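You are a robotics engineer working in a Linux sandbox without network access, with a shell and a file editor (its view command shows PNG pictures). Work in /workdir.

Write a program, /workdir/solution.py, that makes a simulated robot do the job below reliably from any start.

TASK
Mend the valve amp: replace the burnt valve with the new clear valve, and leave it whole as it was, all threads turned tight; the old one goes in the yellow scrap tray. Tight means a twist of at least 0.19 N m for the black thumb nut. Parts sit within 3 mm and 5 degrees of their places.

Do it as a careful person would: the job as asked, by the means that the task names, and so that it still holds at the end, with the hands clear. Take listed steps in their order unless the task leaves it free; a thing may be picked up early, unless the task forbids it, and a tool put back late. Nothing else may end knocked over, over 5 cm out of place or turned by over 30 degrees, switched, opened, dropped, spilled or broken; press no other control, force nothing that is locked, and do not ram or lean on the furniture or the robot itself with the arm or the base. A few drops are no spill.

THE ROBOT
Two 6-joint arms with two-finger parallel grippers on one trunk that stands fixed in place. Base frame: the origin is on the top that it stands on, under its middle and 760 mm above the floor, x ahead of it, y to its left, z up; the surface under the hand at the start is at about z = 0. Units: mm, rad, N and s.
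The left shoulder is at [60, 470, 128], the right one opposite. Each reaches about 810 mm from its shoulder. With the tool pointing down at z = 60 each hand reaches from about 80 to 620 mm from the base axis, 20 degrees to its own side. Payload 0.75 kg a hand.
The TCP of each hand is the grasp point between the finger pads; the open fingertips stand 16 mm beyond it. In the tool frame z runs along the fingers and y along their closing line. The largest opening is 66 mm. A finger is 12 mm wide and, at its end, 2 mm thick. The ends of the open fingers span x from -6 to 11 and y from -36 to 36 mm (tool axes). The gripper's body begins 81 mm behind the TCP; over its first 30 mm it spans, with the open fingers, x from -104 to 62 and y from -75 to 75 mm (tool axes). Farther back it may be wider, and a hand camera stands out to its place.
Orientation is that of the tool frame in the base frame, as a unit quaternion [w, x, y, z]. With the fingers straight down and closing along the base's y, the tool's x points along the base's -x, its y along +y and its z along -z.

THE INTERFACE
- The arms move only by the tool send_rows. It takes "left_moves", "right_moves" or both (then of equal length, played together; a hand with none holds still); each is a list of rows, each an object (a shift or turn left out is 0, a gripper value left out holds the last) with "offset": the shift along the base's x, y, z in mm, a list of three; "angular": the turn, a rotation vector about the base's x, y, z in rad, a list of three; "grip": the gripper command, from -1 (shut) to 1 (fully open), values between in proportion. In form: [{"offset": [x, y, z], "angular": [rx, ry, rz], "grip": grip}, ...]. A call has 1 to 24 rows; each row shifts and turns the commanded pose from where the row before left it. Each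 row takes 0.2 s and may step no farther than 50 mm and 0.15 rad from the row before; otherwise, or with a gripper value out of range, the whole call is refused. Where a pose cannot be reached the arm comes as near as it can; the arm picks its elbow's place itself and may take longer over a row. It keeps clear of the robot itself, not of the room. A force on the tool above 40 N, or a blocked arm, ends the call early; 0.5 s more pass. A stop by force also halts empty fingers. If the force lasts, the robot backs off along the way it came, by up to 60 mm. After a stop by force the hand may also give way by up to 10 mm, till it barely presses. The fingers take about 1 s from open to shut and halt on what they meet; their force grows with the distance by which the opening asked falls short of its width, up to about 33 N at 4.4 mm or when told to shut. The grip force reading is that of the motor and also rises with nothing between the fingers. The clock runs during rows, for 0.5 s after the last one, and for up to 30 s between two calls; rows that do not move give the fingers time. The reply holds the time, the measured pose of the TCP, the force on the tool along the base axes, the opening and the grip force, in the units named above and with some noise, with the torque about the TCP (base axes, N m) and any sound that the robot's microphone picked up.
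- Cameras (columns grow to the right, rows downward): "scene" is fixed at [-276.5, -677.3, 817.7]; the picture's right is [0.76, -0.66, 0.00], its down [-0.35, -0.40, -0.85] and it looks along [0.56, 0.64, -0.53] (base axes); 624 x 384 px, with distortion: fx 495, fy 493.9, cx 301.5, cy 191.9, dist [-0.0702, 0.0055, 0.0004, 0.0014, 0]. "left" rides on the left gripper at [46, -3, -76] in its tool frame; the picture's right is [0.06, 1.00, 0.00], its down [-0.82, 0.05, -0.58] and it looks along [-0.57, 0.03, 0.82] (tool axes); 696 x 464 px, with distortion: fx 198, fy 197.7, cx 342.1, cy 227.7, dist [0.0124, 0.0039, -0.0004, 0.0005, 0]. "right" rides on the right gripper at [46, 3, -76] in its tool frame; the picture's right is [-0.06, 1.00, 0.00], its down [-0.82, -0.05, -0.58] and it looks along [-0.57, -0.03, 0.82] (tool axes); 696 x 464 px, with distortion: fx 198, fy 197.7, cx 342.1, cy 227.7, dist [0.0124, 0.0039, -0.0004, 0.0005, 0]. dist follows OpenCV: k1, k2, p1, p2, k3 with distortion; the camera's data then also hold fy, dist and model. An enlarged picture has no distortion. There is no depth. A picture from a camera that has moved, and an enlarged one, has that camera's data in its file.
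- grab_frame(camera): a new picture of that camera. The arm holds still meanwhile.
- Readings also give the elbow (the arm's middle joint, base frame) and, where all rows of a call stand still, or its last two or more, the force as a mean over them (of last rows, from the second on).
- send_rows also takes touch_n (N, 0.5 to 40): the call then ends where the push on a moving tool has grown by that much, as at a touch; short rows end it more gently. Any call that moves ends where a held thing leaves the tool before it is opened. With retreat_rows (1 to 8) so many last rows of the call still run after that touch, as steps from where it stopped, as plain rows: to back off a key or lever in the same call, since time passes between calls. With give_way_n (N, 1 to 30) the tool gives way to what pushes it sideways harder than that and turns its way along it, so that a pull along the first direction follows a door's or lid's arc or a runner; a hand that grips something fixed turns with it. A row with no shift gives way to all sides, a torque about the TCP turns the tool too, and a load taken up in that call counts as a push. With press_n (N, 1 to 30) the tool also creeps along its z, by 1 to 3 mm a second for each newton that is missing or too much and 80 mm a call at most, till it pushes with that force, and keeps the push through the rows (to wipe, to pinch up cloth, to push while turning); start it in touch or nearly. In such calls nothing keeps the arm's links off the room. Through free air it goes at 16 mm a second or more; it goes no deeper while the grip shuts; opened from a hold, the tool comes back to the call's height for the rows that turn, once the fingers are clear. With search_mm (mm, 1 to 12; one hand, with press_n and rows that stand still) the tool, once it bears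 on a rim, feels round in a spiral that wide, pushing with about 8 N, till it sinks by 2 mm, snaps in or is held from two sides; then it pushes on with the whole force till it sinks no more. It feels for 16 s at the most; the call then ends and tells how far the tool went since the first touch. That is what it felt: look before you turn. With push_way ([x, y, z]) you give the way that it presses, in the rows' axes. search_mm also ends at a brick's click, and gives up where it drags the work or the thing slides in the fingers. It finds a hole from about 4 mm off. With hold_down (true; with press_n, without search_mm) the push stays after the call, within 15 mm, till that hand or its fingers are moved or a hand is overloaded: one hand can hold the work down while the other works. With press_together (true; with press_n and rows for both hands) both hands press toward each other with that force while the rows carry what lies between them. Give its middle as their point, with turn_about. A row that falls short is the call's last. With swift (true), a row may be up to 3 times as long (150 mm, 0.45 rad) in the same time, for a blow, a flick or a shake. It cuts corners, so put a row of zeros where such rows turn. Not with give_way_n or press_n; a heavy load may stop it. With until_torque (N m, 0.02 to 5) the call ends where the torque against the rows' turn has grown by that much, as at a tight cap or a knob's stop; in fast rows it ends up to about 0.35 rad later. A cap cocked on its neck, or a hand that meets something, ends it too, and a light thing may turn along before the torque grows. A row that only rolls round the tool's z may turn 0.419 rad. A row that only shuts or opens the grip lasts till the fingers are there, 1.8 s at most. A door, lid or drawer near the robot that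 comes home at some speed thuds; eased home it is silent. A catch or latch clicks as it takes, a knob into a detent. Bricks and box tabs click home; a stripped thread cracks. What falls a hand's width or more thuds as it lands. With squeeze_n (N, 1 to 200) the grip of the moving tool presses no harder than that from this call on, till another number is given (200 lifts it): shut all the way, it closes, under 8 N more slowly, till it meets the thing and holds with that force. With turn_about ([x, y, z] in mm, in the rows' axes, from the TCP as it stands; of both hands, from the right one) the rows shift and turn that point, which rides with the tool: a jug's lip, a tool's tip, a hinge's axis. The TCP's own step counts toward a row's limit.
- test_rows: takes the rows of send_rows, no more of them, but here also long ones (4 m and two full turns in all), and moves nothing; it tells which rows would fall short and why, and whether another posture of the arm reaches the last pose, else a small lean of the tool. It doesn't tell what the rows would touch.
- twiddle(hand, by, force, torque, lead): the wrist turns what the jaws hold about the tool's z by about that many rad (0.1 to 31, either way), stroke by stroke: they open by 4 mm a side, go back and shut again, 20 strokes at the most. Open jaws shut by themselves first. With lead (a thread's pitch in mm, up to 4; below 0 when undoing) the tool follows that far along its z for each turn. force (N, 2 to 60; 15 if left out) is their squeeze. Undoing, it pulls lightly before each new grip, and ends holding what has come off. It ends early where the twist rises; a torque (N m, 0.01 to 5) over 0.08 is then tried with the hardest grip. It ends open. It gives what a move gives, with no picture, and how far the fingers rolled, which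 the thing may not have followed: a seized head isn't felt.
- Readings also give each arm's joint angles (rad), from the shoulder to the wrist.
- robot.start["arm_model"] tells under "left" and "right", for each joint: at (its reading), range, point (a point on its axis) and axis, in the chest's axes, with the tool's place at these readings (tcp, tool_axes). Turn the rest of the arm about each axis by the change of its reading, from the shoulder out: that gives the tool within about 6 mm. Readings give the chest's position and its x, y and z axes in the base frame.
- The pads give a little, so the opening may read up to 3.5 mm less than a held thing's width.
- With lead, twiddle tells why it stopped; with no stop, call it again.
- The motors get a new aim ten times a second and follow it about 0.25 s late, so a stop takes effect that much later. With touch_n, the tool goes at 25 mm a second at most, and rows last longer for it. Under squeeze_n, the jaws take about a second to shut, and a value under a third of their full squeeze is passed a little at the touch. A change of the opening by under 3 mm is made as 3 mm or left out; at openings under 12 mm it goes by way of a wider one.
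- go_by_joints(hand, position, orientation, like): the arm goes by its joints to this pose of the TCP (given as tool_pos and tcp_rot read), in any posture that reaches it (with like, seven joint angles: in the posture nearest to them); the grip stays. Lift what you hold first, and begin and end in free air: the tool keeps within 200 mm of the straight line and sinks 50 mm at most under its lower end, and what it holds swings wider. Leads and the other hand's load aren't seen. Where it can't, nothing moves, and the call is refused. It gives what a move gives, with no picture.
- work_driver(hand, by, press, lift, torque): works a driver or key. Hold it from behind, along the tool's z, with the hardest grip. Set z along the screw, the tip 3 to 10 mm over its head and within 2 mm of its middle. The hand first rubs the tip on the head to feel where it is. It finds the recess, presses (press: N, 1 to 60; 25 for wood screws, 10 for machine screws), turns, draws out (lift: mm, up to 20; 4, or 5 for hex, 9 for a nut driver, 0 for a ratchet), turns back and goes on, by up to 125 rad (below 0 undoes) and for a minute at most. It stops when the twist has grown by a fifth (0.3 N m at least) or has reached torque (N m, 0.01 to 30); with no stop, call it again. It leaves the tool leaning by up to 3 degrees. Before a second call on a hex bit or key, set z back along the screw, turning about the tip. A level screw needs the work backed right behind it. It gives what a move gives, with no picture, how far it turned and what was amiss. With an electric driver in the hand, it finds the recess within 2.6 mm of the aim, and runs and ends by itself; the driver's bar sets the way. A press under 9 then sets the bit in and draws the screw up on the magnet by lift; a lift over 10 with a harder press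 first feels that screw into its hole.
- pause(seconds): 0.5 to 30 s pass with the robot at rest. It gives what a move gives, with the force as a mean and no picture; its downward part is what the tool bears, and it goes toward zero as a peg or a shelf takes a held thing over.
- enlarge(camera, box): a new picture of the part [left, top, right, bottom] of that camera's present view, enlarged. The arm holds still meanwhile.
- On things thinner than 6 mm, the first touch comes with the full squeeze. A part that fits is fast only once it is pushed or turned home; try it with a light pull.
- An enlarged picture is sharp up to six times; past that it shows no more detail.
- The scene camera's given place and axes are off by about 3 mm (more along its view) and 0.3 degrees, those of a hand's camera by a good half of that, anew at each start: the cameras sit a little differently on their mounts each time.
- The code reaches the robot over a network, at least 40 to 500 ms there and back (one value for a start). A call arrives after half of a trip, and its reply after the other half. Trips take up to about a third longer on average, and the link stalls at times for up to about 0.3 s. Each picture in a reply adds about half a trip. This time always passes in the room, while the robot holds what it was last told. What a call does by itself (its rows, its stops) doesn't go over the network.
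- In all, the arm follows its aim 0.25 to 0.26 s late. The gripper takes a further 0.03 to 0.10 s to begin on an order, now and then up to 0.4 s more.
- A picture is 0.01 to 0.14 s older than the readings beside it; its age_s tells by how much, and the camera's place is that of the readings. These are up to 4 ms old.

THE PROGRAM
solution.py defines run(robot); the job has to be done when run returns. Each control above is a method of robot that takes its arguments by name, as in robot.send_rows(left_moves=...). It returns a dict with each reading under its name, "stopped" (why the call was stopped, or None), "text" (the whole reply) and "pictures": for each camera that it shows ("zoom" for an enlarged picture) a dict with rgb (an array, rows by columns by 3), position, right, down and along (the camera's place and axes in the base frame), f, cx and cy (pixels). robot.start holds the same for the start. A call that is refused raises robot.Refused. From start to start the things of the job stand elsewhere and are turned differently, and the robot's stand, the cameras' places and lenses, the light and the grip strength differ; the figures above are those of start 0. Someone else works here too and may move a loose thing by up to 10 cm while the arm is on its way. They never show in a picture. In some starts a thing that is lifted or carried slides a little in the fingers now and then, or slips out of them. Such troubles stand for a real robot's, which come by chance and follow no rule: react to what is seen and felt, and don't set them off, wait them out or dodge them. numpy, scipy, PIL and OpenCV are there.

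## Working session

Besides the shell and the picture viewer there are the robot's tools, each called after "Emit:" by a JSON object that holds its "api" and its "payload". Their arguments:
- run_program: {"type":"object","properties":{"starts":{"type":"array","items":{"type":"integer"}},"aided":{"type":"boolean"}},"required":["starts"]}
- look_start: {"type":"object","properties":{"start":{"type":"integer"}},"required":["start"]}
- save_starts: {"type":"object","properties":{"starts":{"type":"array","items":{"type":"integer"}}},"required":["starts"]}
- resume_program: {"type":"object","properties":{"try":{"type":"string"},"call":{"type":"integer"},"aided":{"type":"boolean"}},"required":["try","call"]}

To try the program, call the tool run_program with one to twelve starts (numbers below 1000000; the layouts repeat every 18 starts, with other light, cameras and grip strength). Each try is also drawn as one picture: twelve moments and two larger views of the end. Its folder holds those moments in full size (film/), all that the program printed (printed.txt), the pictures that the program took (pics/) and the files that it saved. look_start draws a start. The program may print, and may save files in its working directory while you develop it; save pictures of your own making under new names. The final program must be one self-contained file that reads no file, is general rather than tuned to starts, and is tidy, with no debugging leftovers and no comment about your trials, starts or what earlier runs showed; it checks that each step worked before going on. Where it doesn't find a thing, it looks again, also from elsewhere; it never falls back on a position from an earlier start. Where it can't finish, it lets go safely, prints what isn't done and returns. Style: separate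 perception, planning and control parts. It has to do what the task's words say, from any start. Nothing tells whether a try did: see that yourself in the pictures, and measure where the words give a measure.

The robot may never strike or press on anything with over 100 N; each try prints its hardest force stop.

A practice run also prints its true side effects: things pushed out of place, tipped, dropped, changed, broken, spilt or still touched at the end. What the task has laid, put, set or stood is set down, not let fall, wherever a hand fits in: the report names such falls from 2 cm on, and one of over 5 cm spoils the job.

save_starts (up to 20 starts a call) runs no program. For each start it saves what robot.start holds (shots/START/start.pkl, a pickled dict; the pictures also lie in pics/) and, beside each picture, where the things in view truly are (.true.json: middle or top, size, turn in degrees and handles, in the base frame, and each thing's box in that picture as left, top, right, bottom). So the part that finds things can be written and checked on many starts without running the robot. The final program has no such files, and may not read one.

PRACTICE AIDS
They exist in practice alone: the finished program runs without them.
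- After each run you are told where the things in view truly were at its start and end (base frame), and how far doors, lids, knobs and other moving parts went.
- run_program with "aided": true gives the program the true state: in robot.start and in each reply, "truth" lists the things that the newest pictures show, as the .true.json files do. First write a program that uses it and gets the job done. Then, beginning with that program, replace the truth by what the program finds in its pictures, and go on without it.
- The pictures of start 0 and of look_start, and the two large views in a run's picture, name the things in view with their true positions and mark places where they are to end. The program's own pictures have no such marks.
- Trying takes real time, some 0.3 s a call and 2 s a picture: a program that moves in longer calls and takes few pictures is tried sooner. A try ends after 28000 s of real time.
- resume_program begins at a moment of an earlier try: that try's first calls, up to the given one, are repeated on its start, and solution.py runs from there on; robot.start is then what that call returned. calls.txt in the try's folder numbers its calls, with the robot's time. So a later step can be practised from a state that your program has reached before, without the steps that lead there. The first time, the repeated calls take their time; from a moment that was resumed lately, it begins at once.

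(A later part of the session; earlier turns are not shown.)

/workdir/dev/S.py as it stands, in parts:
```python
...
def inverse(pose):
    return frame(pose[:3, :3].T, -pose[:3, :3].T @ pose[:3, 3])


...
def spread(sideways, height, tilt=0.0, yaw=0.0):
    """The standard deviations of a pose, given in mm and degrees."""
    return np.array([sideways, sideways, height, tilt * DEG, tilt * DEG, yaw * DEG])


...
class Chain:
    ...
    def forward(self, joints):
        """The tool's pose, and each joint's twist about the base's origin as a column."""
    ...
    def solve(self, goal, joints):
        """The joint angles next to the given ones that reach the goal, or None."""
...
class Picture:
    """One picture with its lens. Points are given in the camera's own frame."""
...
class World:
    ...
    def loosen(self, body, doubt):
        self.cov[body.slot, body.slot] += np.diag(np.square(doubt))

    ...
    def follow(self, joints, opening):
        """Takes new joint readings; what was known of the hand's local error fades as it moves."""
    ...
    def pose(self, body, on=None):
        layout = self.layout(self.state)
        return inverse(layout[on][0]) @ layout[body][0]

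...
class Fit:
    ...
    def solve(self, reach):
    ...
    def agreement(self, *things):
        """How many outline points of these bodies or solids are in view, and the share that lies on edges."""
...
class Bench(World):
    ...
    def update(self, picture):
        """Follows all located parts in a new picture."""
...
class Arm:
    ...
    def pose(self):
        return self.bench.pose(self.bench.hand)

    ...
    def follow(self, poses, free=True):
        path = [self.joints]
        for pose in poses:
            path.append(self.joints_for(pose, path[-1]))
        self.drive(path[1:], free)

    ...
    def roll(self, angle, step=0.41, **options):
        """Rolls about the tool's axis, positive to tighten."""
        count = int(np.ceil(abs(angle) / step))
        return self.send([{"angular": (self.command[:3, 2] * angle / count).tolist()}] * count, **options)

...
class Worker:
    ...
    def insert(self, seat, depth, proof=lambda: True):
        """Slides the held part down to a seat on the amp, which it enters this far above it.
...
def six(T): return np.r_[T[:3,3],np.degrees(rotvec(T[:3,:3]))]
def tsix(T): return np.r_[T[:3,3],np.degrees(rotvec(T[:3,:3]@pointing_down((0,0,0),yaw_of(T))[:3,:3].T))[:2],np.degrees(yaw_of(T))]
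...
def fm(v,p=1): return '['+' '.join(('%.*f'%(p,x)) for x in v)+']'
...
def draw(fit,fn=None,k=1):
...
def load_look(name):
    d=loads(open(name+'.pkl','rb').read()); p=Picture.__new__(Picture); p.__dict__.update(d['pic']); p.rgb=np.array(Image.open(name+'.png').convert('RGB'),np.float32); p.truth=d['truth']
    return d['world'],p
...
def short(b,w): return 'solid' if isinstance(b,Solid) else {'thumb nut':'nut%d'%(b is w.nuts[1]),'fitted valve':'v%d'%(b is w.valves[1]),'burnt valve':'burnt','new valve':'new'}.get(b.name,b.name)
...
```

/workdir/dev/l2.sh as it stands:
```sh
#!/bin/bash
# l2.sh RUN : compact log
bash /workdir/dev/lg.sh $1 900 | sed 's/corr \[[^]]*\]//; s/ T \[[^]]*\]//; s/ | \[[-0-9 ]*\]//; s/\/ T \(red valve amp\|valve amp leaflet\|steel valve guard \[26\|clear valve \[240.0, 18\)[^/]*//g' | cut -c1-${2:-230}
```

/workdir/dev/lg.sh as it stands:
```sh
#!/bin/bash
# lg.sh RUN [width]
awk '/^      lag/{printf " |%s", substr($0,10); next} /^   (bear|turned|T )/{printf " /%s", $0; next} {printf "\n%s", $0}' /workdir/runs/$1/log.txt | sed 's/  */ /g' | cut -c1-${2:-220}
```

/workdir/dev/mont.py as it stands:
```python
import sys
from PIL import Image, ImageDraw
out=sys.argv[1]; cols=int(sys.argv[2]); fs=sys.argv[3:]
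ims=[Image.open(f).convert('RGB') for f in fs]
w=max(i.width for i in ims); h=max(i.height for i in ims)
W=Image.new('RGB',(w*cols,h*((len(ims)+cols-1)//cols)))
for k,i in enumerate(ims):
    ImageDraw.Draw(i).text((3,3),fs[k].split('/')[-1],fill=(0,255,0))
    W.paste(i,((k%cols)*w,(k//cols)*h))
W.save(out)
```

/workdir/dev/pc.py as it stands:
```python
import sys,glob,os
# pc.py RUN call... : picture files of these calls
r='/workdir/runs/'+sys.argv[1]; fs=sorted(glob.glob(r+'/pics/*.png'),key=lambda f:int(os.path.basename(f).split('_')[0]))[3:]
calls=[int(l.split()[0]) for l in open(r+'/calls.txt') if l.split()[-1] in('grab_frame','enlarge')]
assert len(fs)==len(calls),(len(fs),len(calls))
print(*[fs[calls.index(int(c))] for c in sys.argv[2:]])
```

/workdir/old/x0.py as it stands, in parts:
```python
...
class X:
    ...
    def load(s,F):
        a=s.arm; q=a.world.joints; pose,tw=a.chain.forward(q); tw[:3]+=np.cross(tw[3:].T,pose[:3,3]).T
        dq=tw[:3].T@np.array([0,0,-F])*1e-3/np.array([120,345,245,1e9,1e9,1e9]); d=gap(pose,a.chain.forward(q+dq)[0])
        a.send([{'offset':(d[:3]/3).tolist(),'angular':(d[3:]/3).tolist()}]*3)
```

```bash
cd /workdir && cat > solution.py <<'E'
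import numpy as np
from scipy.spatial.transform import Rotation
def show(r,tag):
    R=Rotation.from_quat(np.roll(r['left_tcp_rot'],-1)).as_matrix()
    print(tag,r['left_tool_pos'],'J6',r['left_joint angles'][6],'F',r['left_wrist_force'],'twist %.2f'%(-R[:,2]@r['left_torque']),'op',r['left_opening'],r['stopped'],r.get('heard'))
    return R
def nuts(robot):
    r=robot.grab_frame(camera='left')
    print([(t.get('centre'),t['yaw']) for t in r['truth'] if 'nut' in t['name']])
def run(robot):
    R=show(robot.start,'start'); nuts(robot)
    for k in range(16):
        r=robot.send_rows(left_moves=[{'angular':(R[:,2]*(0.15 if k<6 else 0.06)).tolist()}]); show(r,k)
        if k>4: nuts(robot)
        if -R[:,2]@r['left_torque']>0.5: break
E
```

```text
(no output)
```

Emit:
{"api": "resume_program", "payload": {"try": "068_start229", "call": 355, "aided": true}}

```text
start 229: the program ran to its end; ended at 674 s after 28 calls; force stops 0; side effects: none; picture: runs/070_start229/film.png
truly, at the start (base frame, mm): red valve amp middle [258.0, 150.0, 88.0], turned -90.0 degrees; steel valve guard middle [240.0, 150.0, 146.0], turned -90.0 degrees; clear valve middle [240.0, 186.0, 103.0], turned -90.0 degrees; clear valve middle [220.0, -35.0, 54.0], turned -90.0 degrees; black thumb nut middle [240.0, 242.0, 158.0], turned -90.0 degrees; black thumb nut middle [240.0, 58.0, 158.0], turned -90.0 degrees; burnt valve middle [240.0, 114.0, 103.0], turned -90.0 degrees; amp scrap top [309.0, -82.0, 15.0], turned -90.0 degrees; valve amp leaflet middle [464.0, 356.0, 133.0], turned -90.0 degrees; music box lid middle [268.0, -630.0, 80.0], turned to -0.0 degrees (shut 0.0, open 100.0); coffee mill crank middle [490.0, -383.0, 101.0], turned to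 0.0 degrees (shut 0.0, open 360.0); coffee bean jar middle [470.0, -470.0, 50.0], turned -90.0 degrees; music box crank middle [280.0, -657.0, 40.0], turned to 0.0 degrees (shut 0.0, open 360.0); music box middle [270.0, -630.0, 38.0], turned -90.0 degrees; coffee pot middle [270.0, -263.0, 45.0], turned 90.0 degrees; soda stand head middle [530.0, 70.0, 385.0], slid to 0.0 (shut 0.0, open 150.0)
truly, at the end (base frame, mm): red valve amp middle [258.0, 150.0, 88.0], turned -90.0 degrees; steel valve guard middle [240.0, 150.0, 146.0], turned -90.0 degrees; clear valve middle [240.0, 186.0, 103.0], turned -90.0 degrees; clear valve middle [240.0, 114.0, 103.0], turned -90.0 degrees; black thumb nut middle [270.0, 420.0, 17.0], turned -108.0 degrees; black thumb nut middle [240.0, 58.0, 158.0], turned -11.0 degrees; burnt valve middle [313.0, -74.0, 31.0], turned 157.0 degrees; amp scrap top [309.0, -82.0, 15.0], turned -90.0 degrees; repair work board middle [265.0, 150.0, 13.0], turned -90.0 degrees; yellow scrap tray middle [309.0, -82.0, 22.0], turned -90.0 degrees; music box lid middle [268.0, -630.0, 80.0], turned to -0.0 degrees (shut 0.0, open 100.0); coffee mill crank middle [490.0, -383.0, 101.0], turned to 0.0 degrees (shut 0.0, open 360.0); soda bottle middle [520.0, -60.0, 98.0], turned 90.0 degrees; coffee bean jar middle [470.0, -470.0, 50.0], turned -90.0 degrees; music box crank middle [280.0, -657.0, 40.0], turned to 0.0 degrees (shut 0.0, open 360.0); music box middle [270.0, -630.0, 38.0], turned -90.0 degrees
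truly, parts that move: music box lid turns from 0 (shut) to 100 (open) degrees: -0 at the start, -0 to -0 on the way, -0 at the end; coffee mill crank turns from 0 (shut) to 360 (open) degrees: 0 at the start, 0 to 0 on the way, 0 at the end; music box crank turns from 0 (shut) to 360 (open) degrees: 0 at the start, 0 to 0 on the way, 0 at the end; soda stand head slides from 0 (shut) to 150 (open) mm: 0 at the start, 0 to 0 on the way, 0 at the end; soda siphon stand gas button slides from 0 (shut) to 6 (open) mm: -0 at the start, -0 to -0 on the way, -0 at the end
start [239.1, 61.7, 172.2] J6 1.981 F [-1.1, 2.0, -2.5] twist 0.03 op 50.2 None None
[([270.0, 420.0, 17.0], -108.0), ([240.0, 58.0, 158.0], -11.0)]
0 [238.5, 61.6, 172.2] J6 1.831 F [-1.0, 2.5, -1.8] twist 0.04 op 50.2 None None
1 [238.5, 61.5, 172.3] J6 1.681 F [-0.5, 0.2, -1.2] twist -0.01 op 50.2 None None
2 [238.1, 61.6, 172.3] J6 1.527 F [-0.7, 0.2, -1.2] twist 0.06 op 50.2 None None
3 [237.8, 61.8, 172.5] J6 1.372 F [-1.4, -0.3, 0.0] twist 0.02 op 50.2 None None
4 [237.8, 62.2, 173.0] J6 1.22 F [-2.4, 3.4, -1.3] twist 0.02 op 50.2 None None
5 [237.8, 62.1, 175.7] J6 1.075 F [-2.4, 4.9, -1.5] twist 0.07 op 50.2 None None
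[([270.0, 420.0, 17.0], -108.0), ([240.0, 58.0, 158.0], -11.0)]
6 [238.0, 61.6, 175.7] J6 1.012 F [-1.5, 1.1, 0.3] twist 0.02 op 50.2 None None
[([270.0, 420.0, 17.0], -108.0), ([240.0, 58.0, 158.0], -11.0)]
7 [238.0, 61.2, 175.9] J6 0.953 F [-1.0, 1.2, -0.1] twist 0.01 op 50.2 None None
[([270.0, 420.0, 17.0], -108.0), ([240.0, 58.0, 158.0], -11.0)]
8 [237.6, 62.1, 175.6] J6 0.89 F [-2.3, 5.8, -1.9] twist 0.05 op 50.2 None None
[([270.0, 420.0, 17.0], -108.0), ([240.0, 58.0, 158.0], -11.0)]
9 [237.5, 62.4, 175.4] J6 0.831 F [-2.3, 3.7, -0.9] twist 0.08 op 50.2 None None
[([270.0, 420.0, 17.0], -108.0), ([240.0, 58.0, 158.0], -11.0)]
10 [237.5, 62.5, 175.7] J6 0.771 F [-2.2, 4.2, -1.1] twist 0.02 op 50.2 None None
[([270.0, 420.0, 17.0], -108.0), ([240.0, 58.0, 158.0], -11.0)]
11 [237.5, 62.4, 175.7] J6 0.707 F [-1.2, 3.8, -0.7] twist 0.04 op 50.2 None None
[([270.0, 420.0, 17.0], -108.0), ([240.0, 58.0, 158.0], -11.0)]
12 [237.7, 62.2, 175.3] J6 0.648 F [-1.8, 3.4, -0.2] twist 0.04 op 50.2 None None
[([270.0, 420.0, 17.0], -108.0), ([240.0, 58.0, 158.0], -11.0)]
13 [237.7, 62.1, 175.3] J6 0.586 F [-3.0, 4.6, -0.7] twist 0.04 op 50.2 None None
[([270.0, 420.0, 17.0], -108.0), ([240.0, 58.0, 158.0], -11.0)]
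14 [238.0, 61.6, 175.1] J6 0.527 F [-1.7, 2.5, 0.2] twist 0.06 op 50.2 None None
[([270.0, 420.0, 17.0], -108.0), ([240.0, 58.0, 158.0], -11.0)]
15 [237.9, 61.7, 176.1] J6 0.469 F [-1.6, 0.6, -0.4] twist 0.04 op 50.2 None None
[([270.0, 420.0, 17.0], -108.0), ([240.0, 58.0, 158.0], -11.0)]
```

Emit:
{"api": "resume_program", "payload": {"try": "068_start229", "call": 356, "aided": true}}

```text
start 229: the program ran to its end; ended at 668 s after 20 calls; force stops 0; side effects: amp nut1 is still touched; picture: runs/071_start229/film.png
truly, at the start (base frame, mm): red valve amp middle [258.0, 150.0, 88.0], turned -90.0 degrees; steel valve guard middle [240.0, 150.0, 146.0], turned -90.0 degrees; clear valve middle [240.0, 186.0, 103.0], turned -90.0 degrees; clear valve middle [220.0, -35.0, 54.0], turned -90.0 degrees; black thumb nut middle [240.0, 242.0, 158.0], turned -90.0 degrees; black thumb nut middle [240.0, 58.0, 158.0], turned -90.0 degrees; burnt valve middle [240.0, 114.0, 103.0], turned -90.0 degrees; amp scrap top [309.0, -82.0, 15.0], turned -90.0 degrees; valve amp leaflet middle [464.0, 356.0, 133.0], turned -90.0 degrees; music box lid middle [268.0, -630.0, 80.0], turned to -0.0 degrees (shut 0.0, open 100.0); coffee mill crank middle [490.0, -383.0, 101.0], turned to 0.0 degrees (shut 0.0, open 360.0); coffee bean jar middle [470.0, -470.0, 50.0], turned -90.0 degrees; music box crank middle [280.0, -657.0, 40.0], turned to 0.0 degrees (shut 0.0, open 360.0); music box middle [270.0, -630.0, 38.0], turned -90.0 degrees; coffee pot middle [270.0, -263.0, 45.0], turned 90.0 degrees; soda stand head middle [530.0, 70.0, 385.0], slid to 0.0 (shut 0.0, open 150.0)
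truly, at the end (base frame, mm): red valve amp middle [258.0, 150.0, 88.0], turned -90.0 degrees; steel valve guard middle [240.0, 150.0, 146.0], turned -90.0 degrees; clear valve middle [240.0, 186.0, 103.0], turned -90.0 degrees; clear valve middle [240.0, 114.0, 103.0], turned -90.0 degrees; black thumb nut middle [270.0, 420.0, 17.0], turned -108.0 degrees; black thumb nut middle [240.0, 58.0, 158.0], turned -83.0 degrees; burnt valve middle [313.0, -74.0, 31.0], turned 157.0 degrees; amp scrap top [309.0, -82.0, 15.0], turned -90.0 degrees; repair work board middle [265.0, 150.0, 13.0], turned -90.0 degrees; yellow scrap tray middle [309.0, -82.0, 22.0], turned -90.0 degrees; music box lid middle [268.0, -630.0, 80.0], turned to -0.0 degrees (shut 0.0, open 100.0); coffee mill crank middle [490.0, -383.0, 101.0], turned to 0.0 degrees (shut 0.0, open 360.0); soda bottle middle [520.0, -60.0, 98.0], turned 90.0 degrees; coffee bean jar middle [470.0, -470.0, 50.0], turned -90.0 degrees; music box crank middle [280.0, -657.0, 40.0], turned to 0.0 degrees (shut 0.0, open 360.0); music box middle [270.0, -630.0, 38.0], turned -90.0 degrees
truly, parts that move: music box lid turns from 0 (shut) to 100 (open) degrees: -0 at the start, -0 to -0 on the way, -0 at the end; coffee mill crank turns from 0 (shut) to 360 (open) degrees: 0 at the start, 0 to 0 on the way, 0 at the end; music box crank turns from 0 (shut) to 360 (open) degrees: 0 at the start, 0 to 0 on the way, 0 at the end; soda stand head slides from 0 (shut) to 150 (open) mm: 0 at the start, 0 to 0 on the way, 0 at the end
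start [239.0, 61.7, 172.2] J6 1.981 F [-1.4, 1.3, -1.1] twist 0.01 op 22.8 None None
[([270.0, 420.0, 17.0], -108.0), ([240.0, 58.0, 158.0], -11.0)]
0 [239.0, 61.7, 172.2] J6 1.834 F [0.0, -0.4, -0.3] twist 0.06 op 22.8 None None
1 [239.0, 61.7, 172.2] J6 1.681 F [0.3, -2.3, -0.4] twist 0.07 op 22.8 None None
2 [239.0, 61.8, 172.2] J6 1.531 F [0.3, -0.6, -0.2] twist 0.07 op 22.8 None None
3 [239.0, 61.8, 172.2] J6 1.375 F [-1.7, 3.6, 0.3] twist 0.10 op 22.6 None None
4 [239.1, 61.8, 172.3] J6 1.225 F [-2.0, 4.3, -0.5] twist 0.07 op 22.6 None None
5 [239.1, 61.9, 172.4] J6 1.073 F [-2.5, 3.7, 0.8] twist 0.08 op 22.6 None None
[([270.0, 420.0, 17.0], -108.0), ([240.0, 58.0, 158.0], -64.0)]
6 [239.1, 61.9, 172.4] J6 1.011 F [-1.6, 2.6, 1.3] twist 0.22 op 22.6 None None
[([270.0, 420.0, 17.0], -108.0), ([240.0, 58.0, 158.0], -67.0)]
7 [239.1, 61.9, 172.4] J6 0.956 F [-0.7, 1.3, -0.6] twist 0.23 op 22.6 None None
[([270.0, 420.0, 17.0], -108.0), ([240.0, 58.0, 158.0], -70.0)]
8 [239.1, 62.0, 172.4] J6 0.901 F [-1.2, 1.7, 0.0] twist 0.32 op 22.6 None None
[([270.0, 420.0, 17.0], -108.0), ([240.0, 58.0, 158.0], -74.0)]
9 [239.1, 62.0, 172.4] J6 0.84 F [-3.1, 3.0, -0.8] twist 0.32 op 22.6 None None
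[([270.0, 420.0, 17.0], -108.0), ([240.0, 58.0, 158.0], -77.0)]
10 [239.1, 62.0, 172.5] J6 0.778 F [-2.9, 2.0, 0.0] twist 0.45 op 22.6 None None
[([270.0, 420.0, 17.0], -108.0), ([240.0, 58.0, 158.0], -80.0)]
11 [239.1, 62.1, 172.5] J6 0.724 F [-2.8, 3.2, -0.6] twist 0.51 op 22.6 None None
[([270.0, 420.0, 17.0], -108.0), ([240.0, 58.0, 158.0], -83.0)]
```

```bash
cd /workdir && for r in 224 223; do grep "enlarge\|grab\|joints" runs/068_start$r/calls.txt | awk '{printf "%s:%s ", $1, substr($4,1,2)}'; echo; echo; done
```

```text
1:go 6:gr 7:gr 10:gr 11:en 14:gr 18:gr 26:gr 32:gr 38:gr 47:gr 53:gr 60:gr 72:gr 76:gr 82:gr 83:en 86:gr 87:en 90:gr 93:gr 102:gr 109:gr 118:gr 124:gr 131:gr 137:gr 144:gr 148:gr 154:gr 155:en 158:gr 161:gr 170:gr 174:gr 180:gr 182:gr 183:en 184:en 189:gr 190:en 193:gr 207:gr 209:gr 211:gr 217:gr 220:gr 221:en 224:gr 231:gr 233:gr 234:en 236:gr 237:en 245:gr 254:gr 258:gr 259:en 262:gr 265:gr 274:gr 278:gr 280:gr 289:gr 292:gr 300:gr 303:gr 306:gr 309:gr 316:gr 319:gr 325:gr 328:gr 336:gr 339:gr 344:gr 347:gr 350:gr 353:gr 361:gr 364:gr 372:gr 375:go 379:gr 383:gr 385:gr 389:gr 392:gr 396:gr 399:gr 405:gr 408:gr 416:gr 419:gr 427:gr 430:gr 433:gr 436:gr 439:gr 442:gr 450:gr 453:gr 461:gr 464:gr 469:gr 472:go 476:gr 480:gr 482:gr 491:gr 495:gr 498:gr 499:en 502:gr 508:gr 510:gr 511:en 513:gr 514:en 522:gr 525:gr 526:en 532:gr 536:gr 544:gr 551:gr 558:gr 565:gr 572:gr 579:gr 586:gr 607:gr 608:en 611:gr 612:en 615:gr 620:gr 622:gr 623:en 625:gr 626:en 630:gr 633:gr 634:en 643:gr 647:gr 656:gr 663:gr 669:gr 677:gr 683:gr 692:gr 698:gr 715:gr 716:en 

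1:go 4:gr 5:gr 8:gr 9:en 12:gr 16:gr 26:gr 34:gr 40:gr 51:gr 58:gr 67:gr 74:gr 78:gr 84:gr 85:en 88:gr 89:en 92:gr 98:gr 107:gr 114:gr 121:gr 127:gr 133:gr 139:gr 149:gr 153:gr 159:gr 160:en 163:gr 166:gr 171:gr 175:gr 181:gr 183:gr 184:en 185:en 188:gr 189:en 192:gr 208:gr 210:gr 212:gr 218:gr 221:gr 222:en 225:gr 231:gr 233:gr 234:en 236:gr 237:en 245:gr 254:gr 258:gr 259:en 262:gr 265:gr 271:gr 275:gr 277:gr 280:gr 284:gr 287:gr 288:en 291:gr 300:gr 302:gr 303:en 305:gr 306:en 314:gr 317:gr 318:en 324:gr 327:gr 328:en 334:gr 338:gr 345:gr 356:gr 364:gr 370:gr 379:gr 386:gr 392:gr 409:gr 410:en 413:gr 414:en 415:gr 416:en 418:go 423:gr 424:gr 425:en 426:en 429:gr 430:en 433:gr 440:gr 442:gr 443:en 445:gr 446:en 453:gr 456:gr 457:en 462:gr 466:gr 473:gr 479:gr 485:gr 491:gr 498:gr 505:gr 511:gr 525:gr 526:en 
```

```bash
cd /workdir && python dev/mont.py v/a.png 3 $(python dev/pc.py 068_start224 274 280 289 300 482 491)
```

```text
(no output)
```

View /workdir/v/a.png

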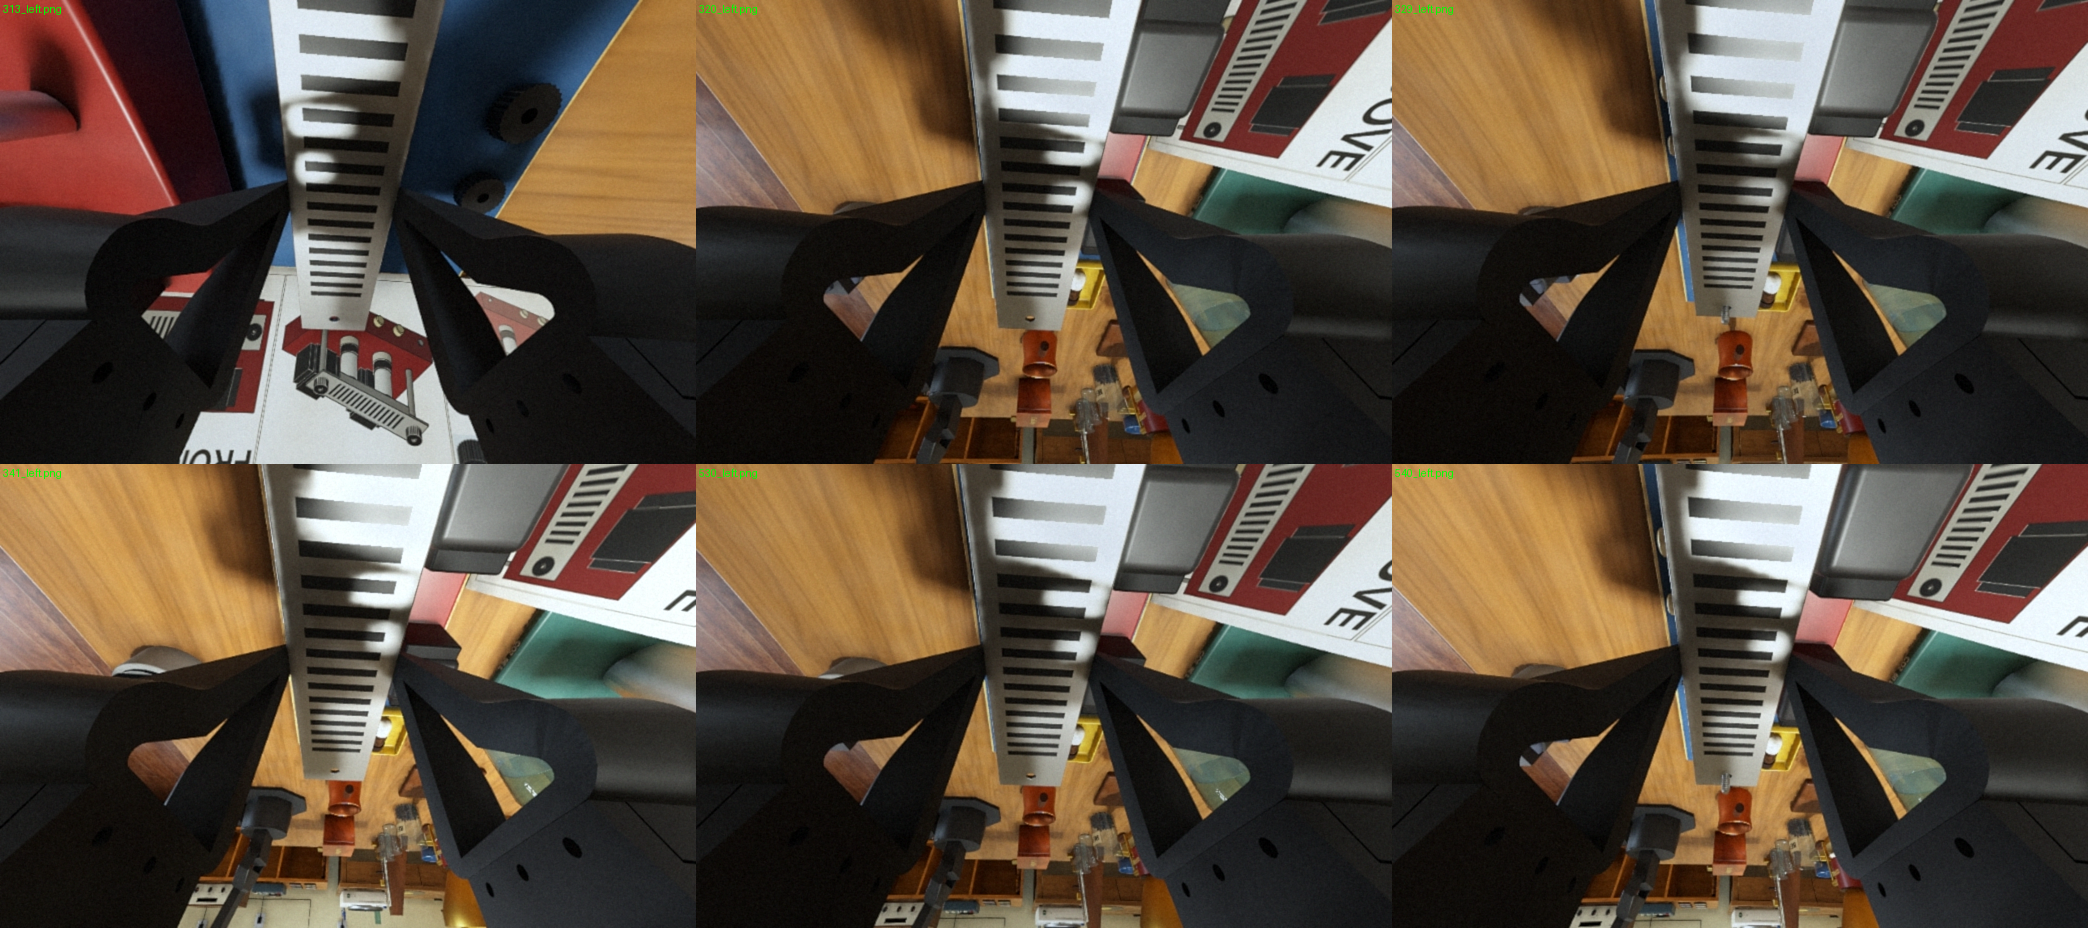

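```bash
cd /workdir && bash dev/l2.sh 069_start224 260 | awk '/STEP 8/,/STEP 9/' | head -50; f=$(python dev/pc.py 068_start224 274); cat ${f%.png}.json; ls runs/069_start224 | grep ck | tr '\n' ' '; cat dev/t39.py | head -30
```

```text
== STEP 8 put the guard back call 250
- reach
- travel
#251 19r [25.6 229.6 -139.1] 1.33 t 371.3 p [263.6 339.9 66.9] J6 0.510 F [0.9 0.2 1.8] op 46.5 0.0
#252 1r [0.0 0.0 0.0] 0.00 g66 t 372.3 p [263.3 340.3 66.1] J6 0.510 F [0.4 0.8 0.2] op 66.1 0.0
#253 look board:35/1.00 amp:34/0.91 guard:358/0.96 nut0:51/0.92 nut1:20/0.95 | hand [1.2 191.5 53.6 0.4 0.2 -0.3] 
#254 3r [-1.4 -2.9 -17.7] 0.01 t 374.1 p [262.3 338.5 48.7] J6 0.522 F [1.0 0.4 1.3] op 66.1 0.0
#255 4r [1.9 2.1 -18.4] 0.01 t 375.5 p [263.8 338.5 30.5] J6 0.511 F [-0.1 -0.8 0.9] op 66.1 0.1
#256 look board:29/1.00 amp:15/1.00 guard:448/0.97 nut0:62/0.84 | hand [1.1 188.8 18.0 -0.0 0.2 -0.4] 
#257 2r [5.0 -2.1 5.7] -0.00 t 377.1 p [263.9 338.9 29.8] J6 0.517 F [-0.4 0.3 -3.0] op 66.1 0.1
#258 2r [-0.5 0.6 -0.7] 0.00 t 378.2 p [263.9 339.6 29.9] J6 0.517 F [-0.4 0.9 -0.7] op 66.1 0.0
 settled [-0.1 0.2 0.4 -0.5 -0.2 0.2] beside 0.43 sag [-1 -15 -15 1 3 -1] play [3 13 11 3 1 1]
#259 1r [0.0 0.0 0.0] 0.00 g0 squeeze_n=28 t 379.7 p [264.2 340.5 30.2] J6 0.525 F [-1.1 1.4 -1.4] op 47.6 26.3
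- lift
#260 2r [4.7 -2.6 11.5] 0.00 t 380.7 p [266.9 338.7 39.0] J6 0.524 F [0.1 -0.8 -3.5] op 47.6 25.9
#261 2r [1.3 -1.5 24.4] -0.00 t 381.7 p [268.5 337.4 62.3] J6 0.522 F [0.3 -0.9 -4.5] op 47.6 26.4
#262 look board:20/1.00 amp:32/0.91 guard:437/0.96 nut0:54/0.93 nut1:34/0.94 | hand [6.1 188.3 49.8 -0.4 -1.6 0.0]  | held [5.8 188.3 45.0 -2.3 -0.6 90.0] grip [-0.1 -0.5 4.8 0.2 -0.7 -90.0] / T steel valve guard [271.0, 339.0, 50.0] 0.0 2
- insert
- travel
#263 5r [-6.8 1.0 147.1] -0.03 t 384.0 p [266.3 336.6 206.7] J6 0.522 F [0.6 -0.2 -2.7] op 47.6 26.3
#264 6r [0.0 0.0 0.0] -1.06 t 385.8 p [266.3 336.3 209.9] J6 -0.536 F [-1.3 0.9 -3.7] op 47.6 25.4
#265 8r [-32.9 -183.8 -20.4] -0.51 t 388.2 p [235.4 150.0 194.7] J6 -0.531 F [-0.2 -0.9 0.8] op 47.6 26.3
#266 look board:25/0.88 amp:27/0.93 guard:437/0.95 | hand [-24.9 -1.2 181.1 0.9 -0.4 -89.4]  | held [-24.9 -0.6 176.3 0.7 0.3 0.6] grip [-0.1 -0.5 4.8 0.1 -0.7 -90.0] / T steel valve guard [240.0, 149.0, 180.0] -90.0 1
#267 3r [0.1 1.8 -8.1] 0.00 t 390.0 p [233.8 151.4 178.8] J6 -0.546 F [3.3 -4.6 -0.5] op 47.6 26.2
#268 look board:35/0.31 amp:29/1.00 guard:437/0.98 | hand [-26.4 0.1 164.9 0.5 -0.3 -90.4]  | held [-26.4 0.6 160.2 0.4 0.4 -0.4] grip [-0.0 -0.5 4.8 0.1 -0.7 -90.0] / T steel valve guard [239.0, 150.0, 165.0] -90.0 0
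#269 2r [1.6 0.6 -1.0] 0.01 t 391.6 p [236.7 151.7 178.3] J6 -0.548 F [2.3 -4.7 -0.5] op 47.6 26.3
#270 2r [-0.8 -3.5 -0.1] 0.00 t 392.7 p [235.3 151.0 178.1] J6 -0.548 F [-0.2 0.0 -2.8] op 47.6 25.7
#271 2r [-0.2 0.8 -0.3] 0.00 t 393.7 p [235.3 151.0 178.2] J6 -0.548 F [1.0 -2.0 -1.7] op 47.6 25.6
#272 2r [-0.1 0.2 0.1] 0.00 t 394.7 p [235.3 150.9 178.2] J6 -0.548 F [0.6 -1.2 -1.4] op 47.6 26.6
#273 2r [-0.1 0.2 -0.0] 0.00 t 395.8 p [235.3 150.9 178.1] J6 -0.548 F [1.4 -0.7 -1.8] op 47.6 26.1
#274 2r [-0.1 0.2 -0.1] 0.00 t 396.8 p [235.4 151.0 178.2] J6 -0.548 F [1.9 -2.4 -1.7] op 47.6 26.0
 settled [-0.1 -0.1 -4.4 0.8 0.2 0.2] beside 0.62 sag [-1 -17 -18 -1 7 1] play [2 10 11 2 3 4]
 offset guard 0.1 18.6 0.8
#275 7r [1.5 -2.4 -13.1] -0.01 t 398.8 p [236.4 150.2 170.5] J6 -0.545 F [-2.1 1.5 -0.6] op 47.6 26.0
 offset guard 1.2 10.9 0.3
#276 9r [-2.0 2.5 -14.5] 0.01 t 401.3 p [236.0 151.1 159.5] J6 -0.538 F [1.3 -1.8 7.3] op 47.6 26.4
#277 look board:29/0.93 amp:42/0.76 guard:436/0.97 | hand [-24.5 -0.1 145.8 0.3 -0.5 -89.8]  | held [-24.5 0.4 141.0 -0.0 0.2 0.2] grip [-0.0 -0.5 4.8 0.3 -0.7 -90.0] / T steel valve guard [240.0, 150.0, 146.0] -90.0 0
 offset guard 0.7 0.0 0.3
- release
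#278 2r [1.9 -1.2 9.0] 0.00 t 402.9 p [236.1 151.1 159.5] J6 -0.538 F [1.3 -0.2 -0.6] op 47.6 26.7 / bear 0 [-0.1 -0.0 0.0 -0.0 -0.0 -0.0]
#279 1r [0.0 0.0 0.0] 0.00 g66 t 404.1 p [236.0 151.2 159.5] J6 -0.538 F [-0.9 -0.8 -1.2] op 65.8 0.1
#280 5r [-0.4 0.3 42.9] -0.01 t 405.9 p [236.4 150.9 198.4] J6 -0.538 F [-0.4 -1.1 -3.0] op 65.8 0.1
#281 look board:50/1.00 amp:109/0.79 guard:333/0.98 | hand [-24.0 -0.5 184.8 -0.0 -0.7 -89.7] 
 offset guard 0.7 -0.1 0.3
== STEP 9 screw the first thumb nut tight call 281
{"position": [221.1, 333.7, 139.5], "right": [-0.0943, 0.9937, -0.0616], "down": [0.8189, 0.1126, 0.5627], "along": [0.5661, 0.0026, -0.8244], "f": 198.0, "cx": 342.1, "cy": 227.7, "fy": 197.7, "dist": [0.0124, 0.0039, -0.0004, 0.0005, 0], "model": "radial", "age_s": 0.112}ck000.pkl ck007.pkl ck078.pkl ck149.pkl ck172.pkl ck176.pkl ck206.pkl ck250.pkl ck281.pkl ck377.pkl ck481.pkl import sys; sys.path.insert(0,'/workdir/dev')
from S import *
import glob,os
NOM=frame(rot(np.radians([-28.08,-26.46,83.6])),(46.7,-2.85,-76.6))
L,X=pickle.load(open('/tmp/fingL.pkl','rb'))
class R: pass
for n in sorted(int(os.path.basename(d)) for d in glob.glob('/workdir/shots/*')):
    r=R(); r.start=pickle.load(open(f'/workdir/shots/{n}/start.pkl','rb')); o=[]
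    for side in('left','right'):
        a=Arm(r,side); b=a.bench; f=FingerFit(b,a.whole); f.match(2); M=b.pose(b.camera,b.hand)
        o+=[fm(M[:3,3]),'%d/%.2f'%f.agreement(b.hand)]
        if side=='left' and n in X: o+=[fm(dsix(gap(moved(NOM,X[n]),M)),2)]
    print(n,*o)
print(dsix(np.sqrt(np.diag(b.cov[b.camera.slot,b.camera.slot]))))
```

```bash
cd /workdir && cat > dev/rp.py <<'E'
import sys; sys.path.insert(0,'/workdir/dev')
from S import *
import glob,os,json
def pics(run):
    r='/workdir/runs/'+run; fs=sorted(glob.glob(r+'/pics/*.png'),key=lambda f:int(os.path.basename(f).split('_')[0]))[3:]
    calls=[int(l.split()[0]) for l in open(r+'/calls.txt') if l.split()[-1] in('grab_frame','enlarge')]
    return dict(zip(calls,fs))
def pic(f):
    d=json.load(open(f[:-4]+'.json')); d['rgb']=np.array(Image.open(f).convert('RGB')); return Picture(d)
def mount_of(w,p): return inverse(w.chain.forward(w.joints)[0])@p.pose
def goto(w,p,M,op=None):
    w.follow(w.chain.solve(p.pose@inverse(M),w.joints),w.opening if op is None else op)
E
cat > dev/t42.py <<'E'
from rp import *
w,p=load_look('/workdir/runs/069_start224/L266'); M=mount_of(w,p); P=pics('068_start224')
w.loosen(w.guard,spread(1,1,1,1))
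for c in [c for c in P if 278<=c<=491]:
    p=pic(P[c]); goto(w,p,M); f=w.update(p)
    print(c,' '.join('%s:%d/%.2f'%(short(b,w),*f.agreement(b)) for b in w.parts if f.agreement(b)[0]>7),'hand',fm(tsix(w.pose(w.hand,w.amp))),'held',fm(six(w.pose(w.guard,w.amp))),'grip',fm(tsix(w.pose(w.hand,w.guard))))
    if c in(278,280,289,292,300,482): draw(f,'/workdir/v/g%d.png'%c)
E
cd dev && python t42.py && cd .. && python dev/mont.py v/a.png 3 v/g278.png v/g280.png v/g289.png v/g292.png v/g300.png v/g482.png
```

```text
278 amp:29/1.00 guard:429/0.97 hand [-25.1 -0.7 182.5 0.7 0.9 -89.4] held [-25.3 -0.2 176.5 0.3 0.8 0.5] grip [0.2 -0.4 6.0 0.3 0.2 -89.9]
280 board:28/0.43 amp:29/0.93 guard:429/0.97 hand [-25.9 -0.4 169.4 0.6 0.5 -89.5] held [-26.1 0.0 163.4 0.3 0.3 0.4] grip [0.2 -0.4 6.0 0.3 0.2 -89.8]
289 board:30/1.00 amp:41/0.63 guard:434/0.06 hand [-23.8 0.3 155.5 -0.5 -0.7 -90.2] held [-23.8 9.0 148.7 1.5 -1.0 -0.3] grip [0.2 -8.5 7.0 -1.9 0.2 -89.9]
292 board:22/0.45 amp:33/1.00 guard:417/0.85 hand [-25.3 -8.4 168.3 -1.6 0.4 -89.9] held [-25.5 0.4 162.6 3.6 0.3 -0.1] grip [0.2 -8.4 6.3 -5.2 0.1 -89.9]
300 amp:40/0.95 guard:416/0.93 hand [-26.3 -8.9 162.9 -5.5 0.6 -89.7] held [-26.5 -0.5 156.7 -0.1 0.6 0.1] grip [0.2 -8.4 6.2 -5.4 0.1 -89.9]
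303 amp:33/0.97 guard:416/0.92 hand [-25.9 -7.6 167.7 -5.3 0.5 -89.8] held [-26.1 0.8 161.6 0.0 0.5 0.1] grip [0.2 -8.4 6.2 -5.4 0.0 -89.9]
306 board:27/0.59 amp:35/0.91 guard:417/0.88 hand [-25.2 -7.1 162.6 -5.7 -0.1 -89.7] held [-25.3 1.3 156.4 -0.1 -0.1 0.2] grip [0.1 -8.4 6.2 -5.6 0.0 -89.9]
309 board:17/0.12 amp:32/0.94 guard:417/0.95 hand [-26.2 -7.1 167.6 -6.0 -0.1 -89.3] held [-26.4 1.3 161.3 -0.5 -0.0 0.6] grip [0.1 -8.4 6.2 -5.5 -0.0 -89.9]
316 board:26/0.46 amp:35/0.94 guard:416/0.94 hand [-25.8 -9.0 162.5 -5.4 0.4 -89.7] held [-26.0 -0.6 156.3 -0.1 0.4 0.2] grip [0.1 -8.4 6.2 -5.4 -0.0 -89.9]
319 amp:35/1.00 guard:416/0.93 hand [-25.9 -9.6 167.9 -5.5 0.3 -89.9] held [-26.1 -1.2 161.8 -0.1 0.3 0.0] grip [0.1 -8.4 6.2 -5.4 -0.0 -89.9]
325 board:27/0.52 amp:35/0.94 guard:416/0.92 hand [-25.8 -9.9 162.6 -5.2 -0.3 -89.7] held [-25.9 -1.4 156.5 0.0 -0.3 0.1] grip [0.1 -8.5 6.1 -5.2 -0.1 -89.9]
328 board:31/0.48 amp:32/0.94 guard:416/0.91 hand [-22.9 -8.7 167.3 -5.4 0.0 -89.7] held [-23.1 -0.2 161.1 -0.2 0.1 0.2] grip [0.1 -8.5 6.1 -5.2 -0.1 -89.9]
336 board:28/0.21 amp:34/0.94 guard:416/0.93 hand [-24.4 -7.9 162.4 -4.5 0.7 -90.0] held [-24.6 0.7 156.3 0.0 0.8 -0.1] grip [0.1 -8.6 6.1 -4.6 -0.1 -89.9]
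339 amp:35/1.00 guard:416/0.91 hand [-26.9 -7.8 167.3 -4.7 0.1 -90.6] held [-26.9 0.7 161.1 -0.2 0.1 -0.7] grip [0.1 -8.6 6.1 -4.5 -0.1 -89.9]
344 board:27/0.44 amp:37/0.95 guard:416/0.94 hand [-25.7 -7.7 162.3 -4.5 -0.1 -90.1] held [-25.8 0.9 156.2 -0.0 -0.1 -0.2] grip [0.1 -8.6 6.0 -4.5 -0.1 -89.9]
347 amp:36/1.00 guard:416/0.91 hand [-26.2 -9.7 166.2 -4.7 0.4 -90.1] held [-26.4 -1.2 160.1 -0.3 0.5 -0.2] grip [0.1 -8.6 6.1 -4.5 -0.1 -89.9]
350 board:27/0.26 amp:38/0.97 guard:416/0.92 hand [-26.3 -10.7 162.3 -4.6 0.1 -90.0] held [-26.4 -2.1 156.3 -0.0 0.1 -0.1] grip [0.1 -8.6 6.0 -4.5 -0.1 -89.9]
353 board:31/0.23 amp:32/0.97 guard:416/0.93 hand [-24.1 -10.6 168.1 -4.6 0.2 -89.7] held [-24.3 -1.9 162.0 -0.1 0.2 0.2] grip [0.1 -8.6 6.0 -4.5 -0.1 -89.9]
361 board:27/0.41 amp:35/1.00 guard:416/0.92 hand [-23.2 -11.4 162.4 -4.9 0.4 -90.1] held [-23.4 -2.8 156.3 -0.1 0.5 -0.2] grip [0.1 -8.6 6.0 -4.8 -0.1 -89.9]
364 board:31/0.65 amp:31/0.90 guard:416/0.92 hand [-22.3 -7.1 168.1 -4.8 0.2 -89.9] held [-22.5 1.5 162.1 0.0 0.3 0.0] grip [0.1 -8.6 6.0 -4.8 -0.1 -89.9]
372 board:28/0.96 amp:32/0.91 guard:416/0.90 hand [-22.3 -7.0 162.3 -4.7 0.3 -89.8] held [-22.5 1.6 156.3 0.0 0.4 0.1] grip [0.1 -8.6 6.0 -4.7 -0.1 -89.9]
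379 board:55/1.00 amp:59/0.93 guard:416/0.95 nut0:34/0.21 nut1:33/0.12 hand [-17.4 3.6 316.7 0.1 0.2 -0.7] held [-26.5 3.7 311.4 3.9 3.8 89.1] grip [0.1 -8.6 6.1 -4.7 -0.1 -89.9]
383 amp:28/0.93 guard:416/0.92 hand [-24.3 -10.8 188.6 -4.7 0.1 -89.9] held [-24.5 -2.2 182.6 0.0 0.1 0.0] grip [0.1 -8.6 6.0 -4.7 -0.1 -89.9]
385 board:25/0.40 amp:34/1.00 guard:416/0.92 hand [-25.6 -8.8 167.0 -4.7 0.0 -89.5] held [-25.8 -0.2 161.0 0.0 0.1 0.4] grip [0.1 -8.6 6.0 -4.7 -0.1 -89.9]
389 board:27/0.37 amp:34/0.97 guard:415/0.91 hand [-24.5 -8.9 162.8 -4.6 0.2 -89.9] held [-24.7 -0.3 156.8 -0.0 0.2 0.0] grip [0.1 -8.6 6.0 -4.6 -0.1 -89.9]
392 board:23/0.39 amp:34/0.97 guard:415/0.94 hand [-25.9 -8.0 167.0 -4.6 0.1 -89.6] held [-26.1 0.6 161.0 -0.1 0.2 0.3] grip [0.1 -8.6 6.0 -4.6 -0.1 -89.9]
396 board:27/0.59 amp:34/0.91 guard:416/0.91 hand [-24.7 -8.2 162.4 -4.2 -0.1 -89.9] held [-24.8 0.5 156.5 0.0 -0.0 -0.0] grip [0.1 -8.7 5.9 -4.2 -0.1 -89.9]
399 board:25/0.80 amp:32/0.97 guard:416/0.93 hand [-25.4 -8.5 167.8 -3.8 0.0 -89.4] held [-25.6 0.2 161.9 0.5 0.1 0.5] grip [0.1 -8.7 6.0 -4.2 -0.1 -89.9]
405 board:27/0.70 amp:35/0.89 guard:416/0.91 hand [-24.8 -8.4 162.9 -3.7 -0.2 -89.7] held [-25.0 0.4 157.0 0.3 -0.2 0.2] grip [0.1 -8.7 5.9 -4.0 -0.1 -89.9]
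408 board:27/0.48 amp:34/0.97 guard:416/0.93 hand [-26.0 -9.6 167.6 -3.7 -0.2 -89.8] held [-26.1 -0.8 161.7 0.2 -0.1 0.2] grip [0.1 -8.7 5.9 -3.9 -0.1 -89.9]
416 board:22/0.68 amp:40/0.90 guard:415/0.91 hand [-27.4 -9.2 162.6 -3.5 0.2 -89.8] held [-27.6 -0.4 156.8 0.2 0.2 0.1] grip [0.1 -8.8 5.9 -3.7 -0.1 -89.9]
419 board:25/0.76 amp:34/0.94 guard:415/0.93 hand [-26.0 -10.6 166.7 -3.4 0.2 -89.7] held [-26.1 -1.8 160.9 0.3 0.3 0.2] grip [0.1 -8.8 5.9 -3.7 -0.1 -89.9]
427 board:27/0.59 amp:35/0.94 guard:415/0.22 hand [-25.3 -11.1 162.8 -3.5 0.0 -89.8] held [-25.4 -11.3 157.5 0.1 0.1 0.1] grip [0.1 0.2 5.3 -3.6 -0.1 -89.9]
430 board:27/0.74 amp:31/0.97 guard:444/0.98 hand [-24.7 -10.7 167.4 -3.5 -0.2 -89.8] held [-24.8 -10.9 161.5 0.2 -0.1 0.1] grip [0.1 0.2 5.8 -3.6 -0.1 -89.9]
433 board:27/0.89 amp:33/0.91 guard:444/0.94 hand [-24.1 -9.3 162.3 -3.7 -0.2 -90.1] held [-24.2 -9.5 156.5 0.1 -0.1 -0.1] grip [0.1 0.2 5.8 -3.7 -0.0 -89.9]
436 board:27/0.44 amp:30/1.00 guard:444/0.95 hand [-26.5 -8.0 168.3 -3.7 -0.3 -90.1] held [-26.6 -8.3 162.4 0.0 -0.3 -0.2] grip [0.1 0.2 5.9 -3.7 -0.0 -89.9]
439 board:26/0.77 amp:40/0.93 guard:444/0.97 hand [-27.6 -7.1 162.7 -3.6 0.1 -89.8] held [-27.7 -7.3 156.8 0.1 0.1 0.2] grip [0.1 0.2 5.9 -3.7 -0.0 -89.9]
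442 board:25/0.84 amp:34/1.00 guard:444/0.97 hand [-26.6 -10.2 166.9 -3.6 -0.0 -89.7] held [-26.7 -10.5 161.0 0.1 0.0 0.2] grip [0.1 0.2 5.8 -3.7 -0.0 -89.9]
450 board:27/0.56 amp:36/0.97 guard:444/0.96 hand [-26.4 -11.0 162.6 -3.7 -0.1 -89.8] held [-26.5 -11.2 156.8 0.1 -0.1 0.1] grip [0.1 0.2 5.8 -3.7 -0.0 -89.9]
453 board:29/0.90 amp:34/1.00 guard:444/0.93 hand [-23.6 -11.3 165.9 -3.4 0.1 -90.0] held [-23.7 -11.5 160.1 0.3 0.1 -0.0] grip [0.1 0.2 5.8 -3.7 -0.0 -89.9]
461 board:28/0.50 amp:33/1.00 guard:442/0.94 hand [-23.1 -10.2 162.5 -3.4 0.3 -89.8] held [-23.2 -10.4 156.7 0.1 0.3 0.1] grip [0.1 0.2 5.8 -3.5 -0.0 -89.9]
464 board:32/0.56 amp:31/0.94 guard:442/0.94 hand [-23.0 -8.0 167.7 -3.5 -0.1 -89.9] held [-23.1 -8.2 162.0 -0.1 -0.1 0.1] grip [0.1 0.2 5.7 -3.4 -0.0 -89.9]
469 board:28/0.39 amp:35/0.94 guard:443/0.95 hand [-23.6 -7.3 162.4 -3.1 -0.1 -89.7] held [-23.7 -7.5 156.7 0.1 -0.1 0.2] grip [0.1 0.1 5.7 -3.2 -0.0 -89.9]
476 board:57/1.00 amp:61/0.93 guard:442/0.97 nut0:34/0.18 nut1:33/0.09 hand [-13.6 4.4 318.6 -0.3 -0.0 -0.4] held [-13.7 4.2 312.8 2.3 2.7 89.5] grip [0.1 0.2 5.8 -3.2 -0.0 -89.9]
480 amp:29/0.86 guard:442/0.98 hand [-26.5 0.2 185.2 -3.0 0.3 -90.2] held [-26.7 0.1 179.4 0.2 0.3 -0.2] grip [0.1 0.1 5.8 -3.2 -0.0 -89.9]
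482 board:33/0.36 amp:30/0.93 guard:442/0.95 hand [-24.7 -0.1 166.8 -3.0 0.3 -89.8] held [-24.8 -0.2 161.0 0.2 0.3 0.2] grip [0.1 0.1 5.8 -3.2 -0.0 -89.9]
491 board:30/0.97 amp:48/0.79 guard:440/0.96 hand [-24.2 0.2 147.3 -3.2 -0.1 -90.1] held [-24.3 0.1 141.6 -0.0 -0.1 -0.2] grip [0.1 0.1 5.8 -3.2 -0.0 -89.9]
```

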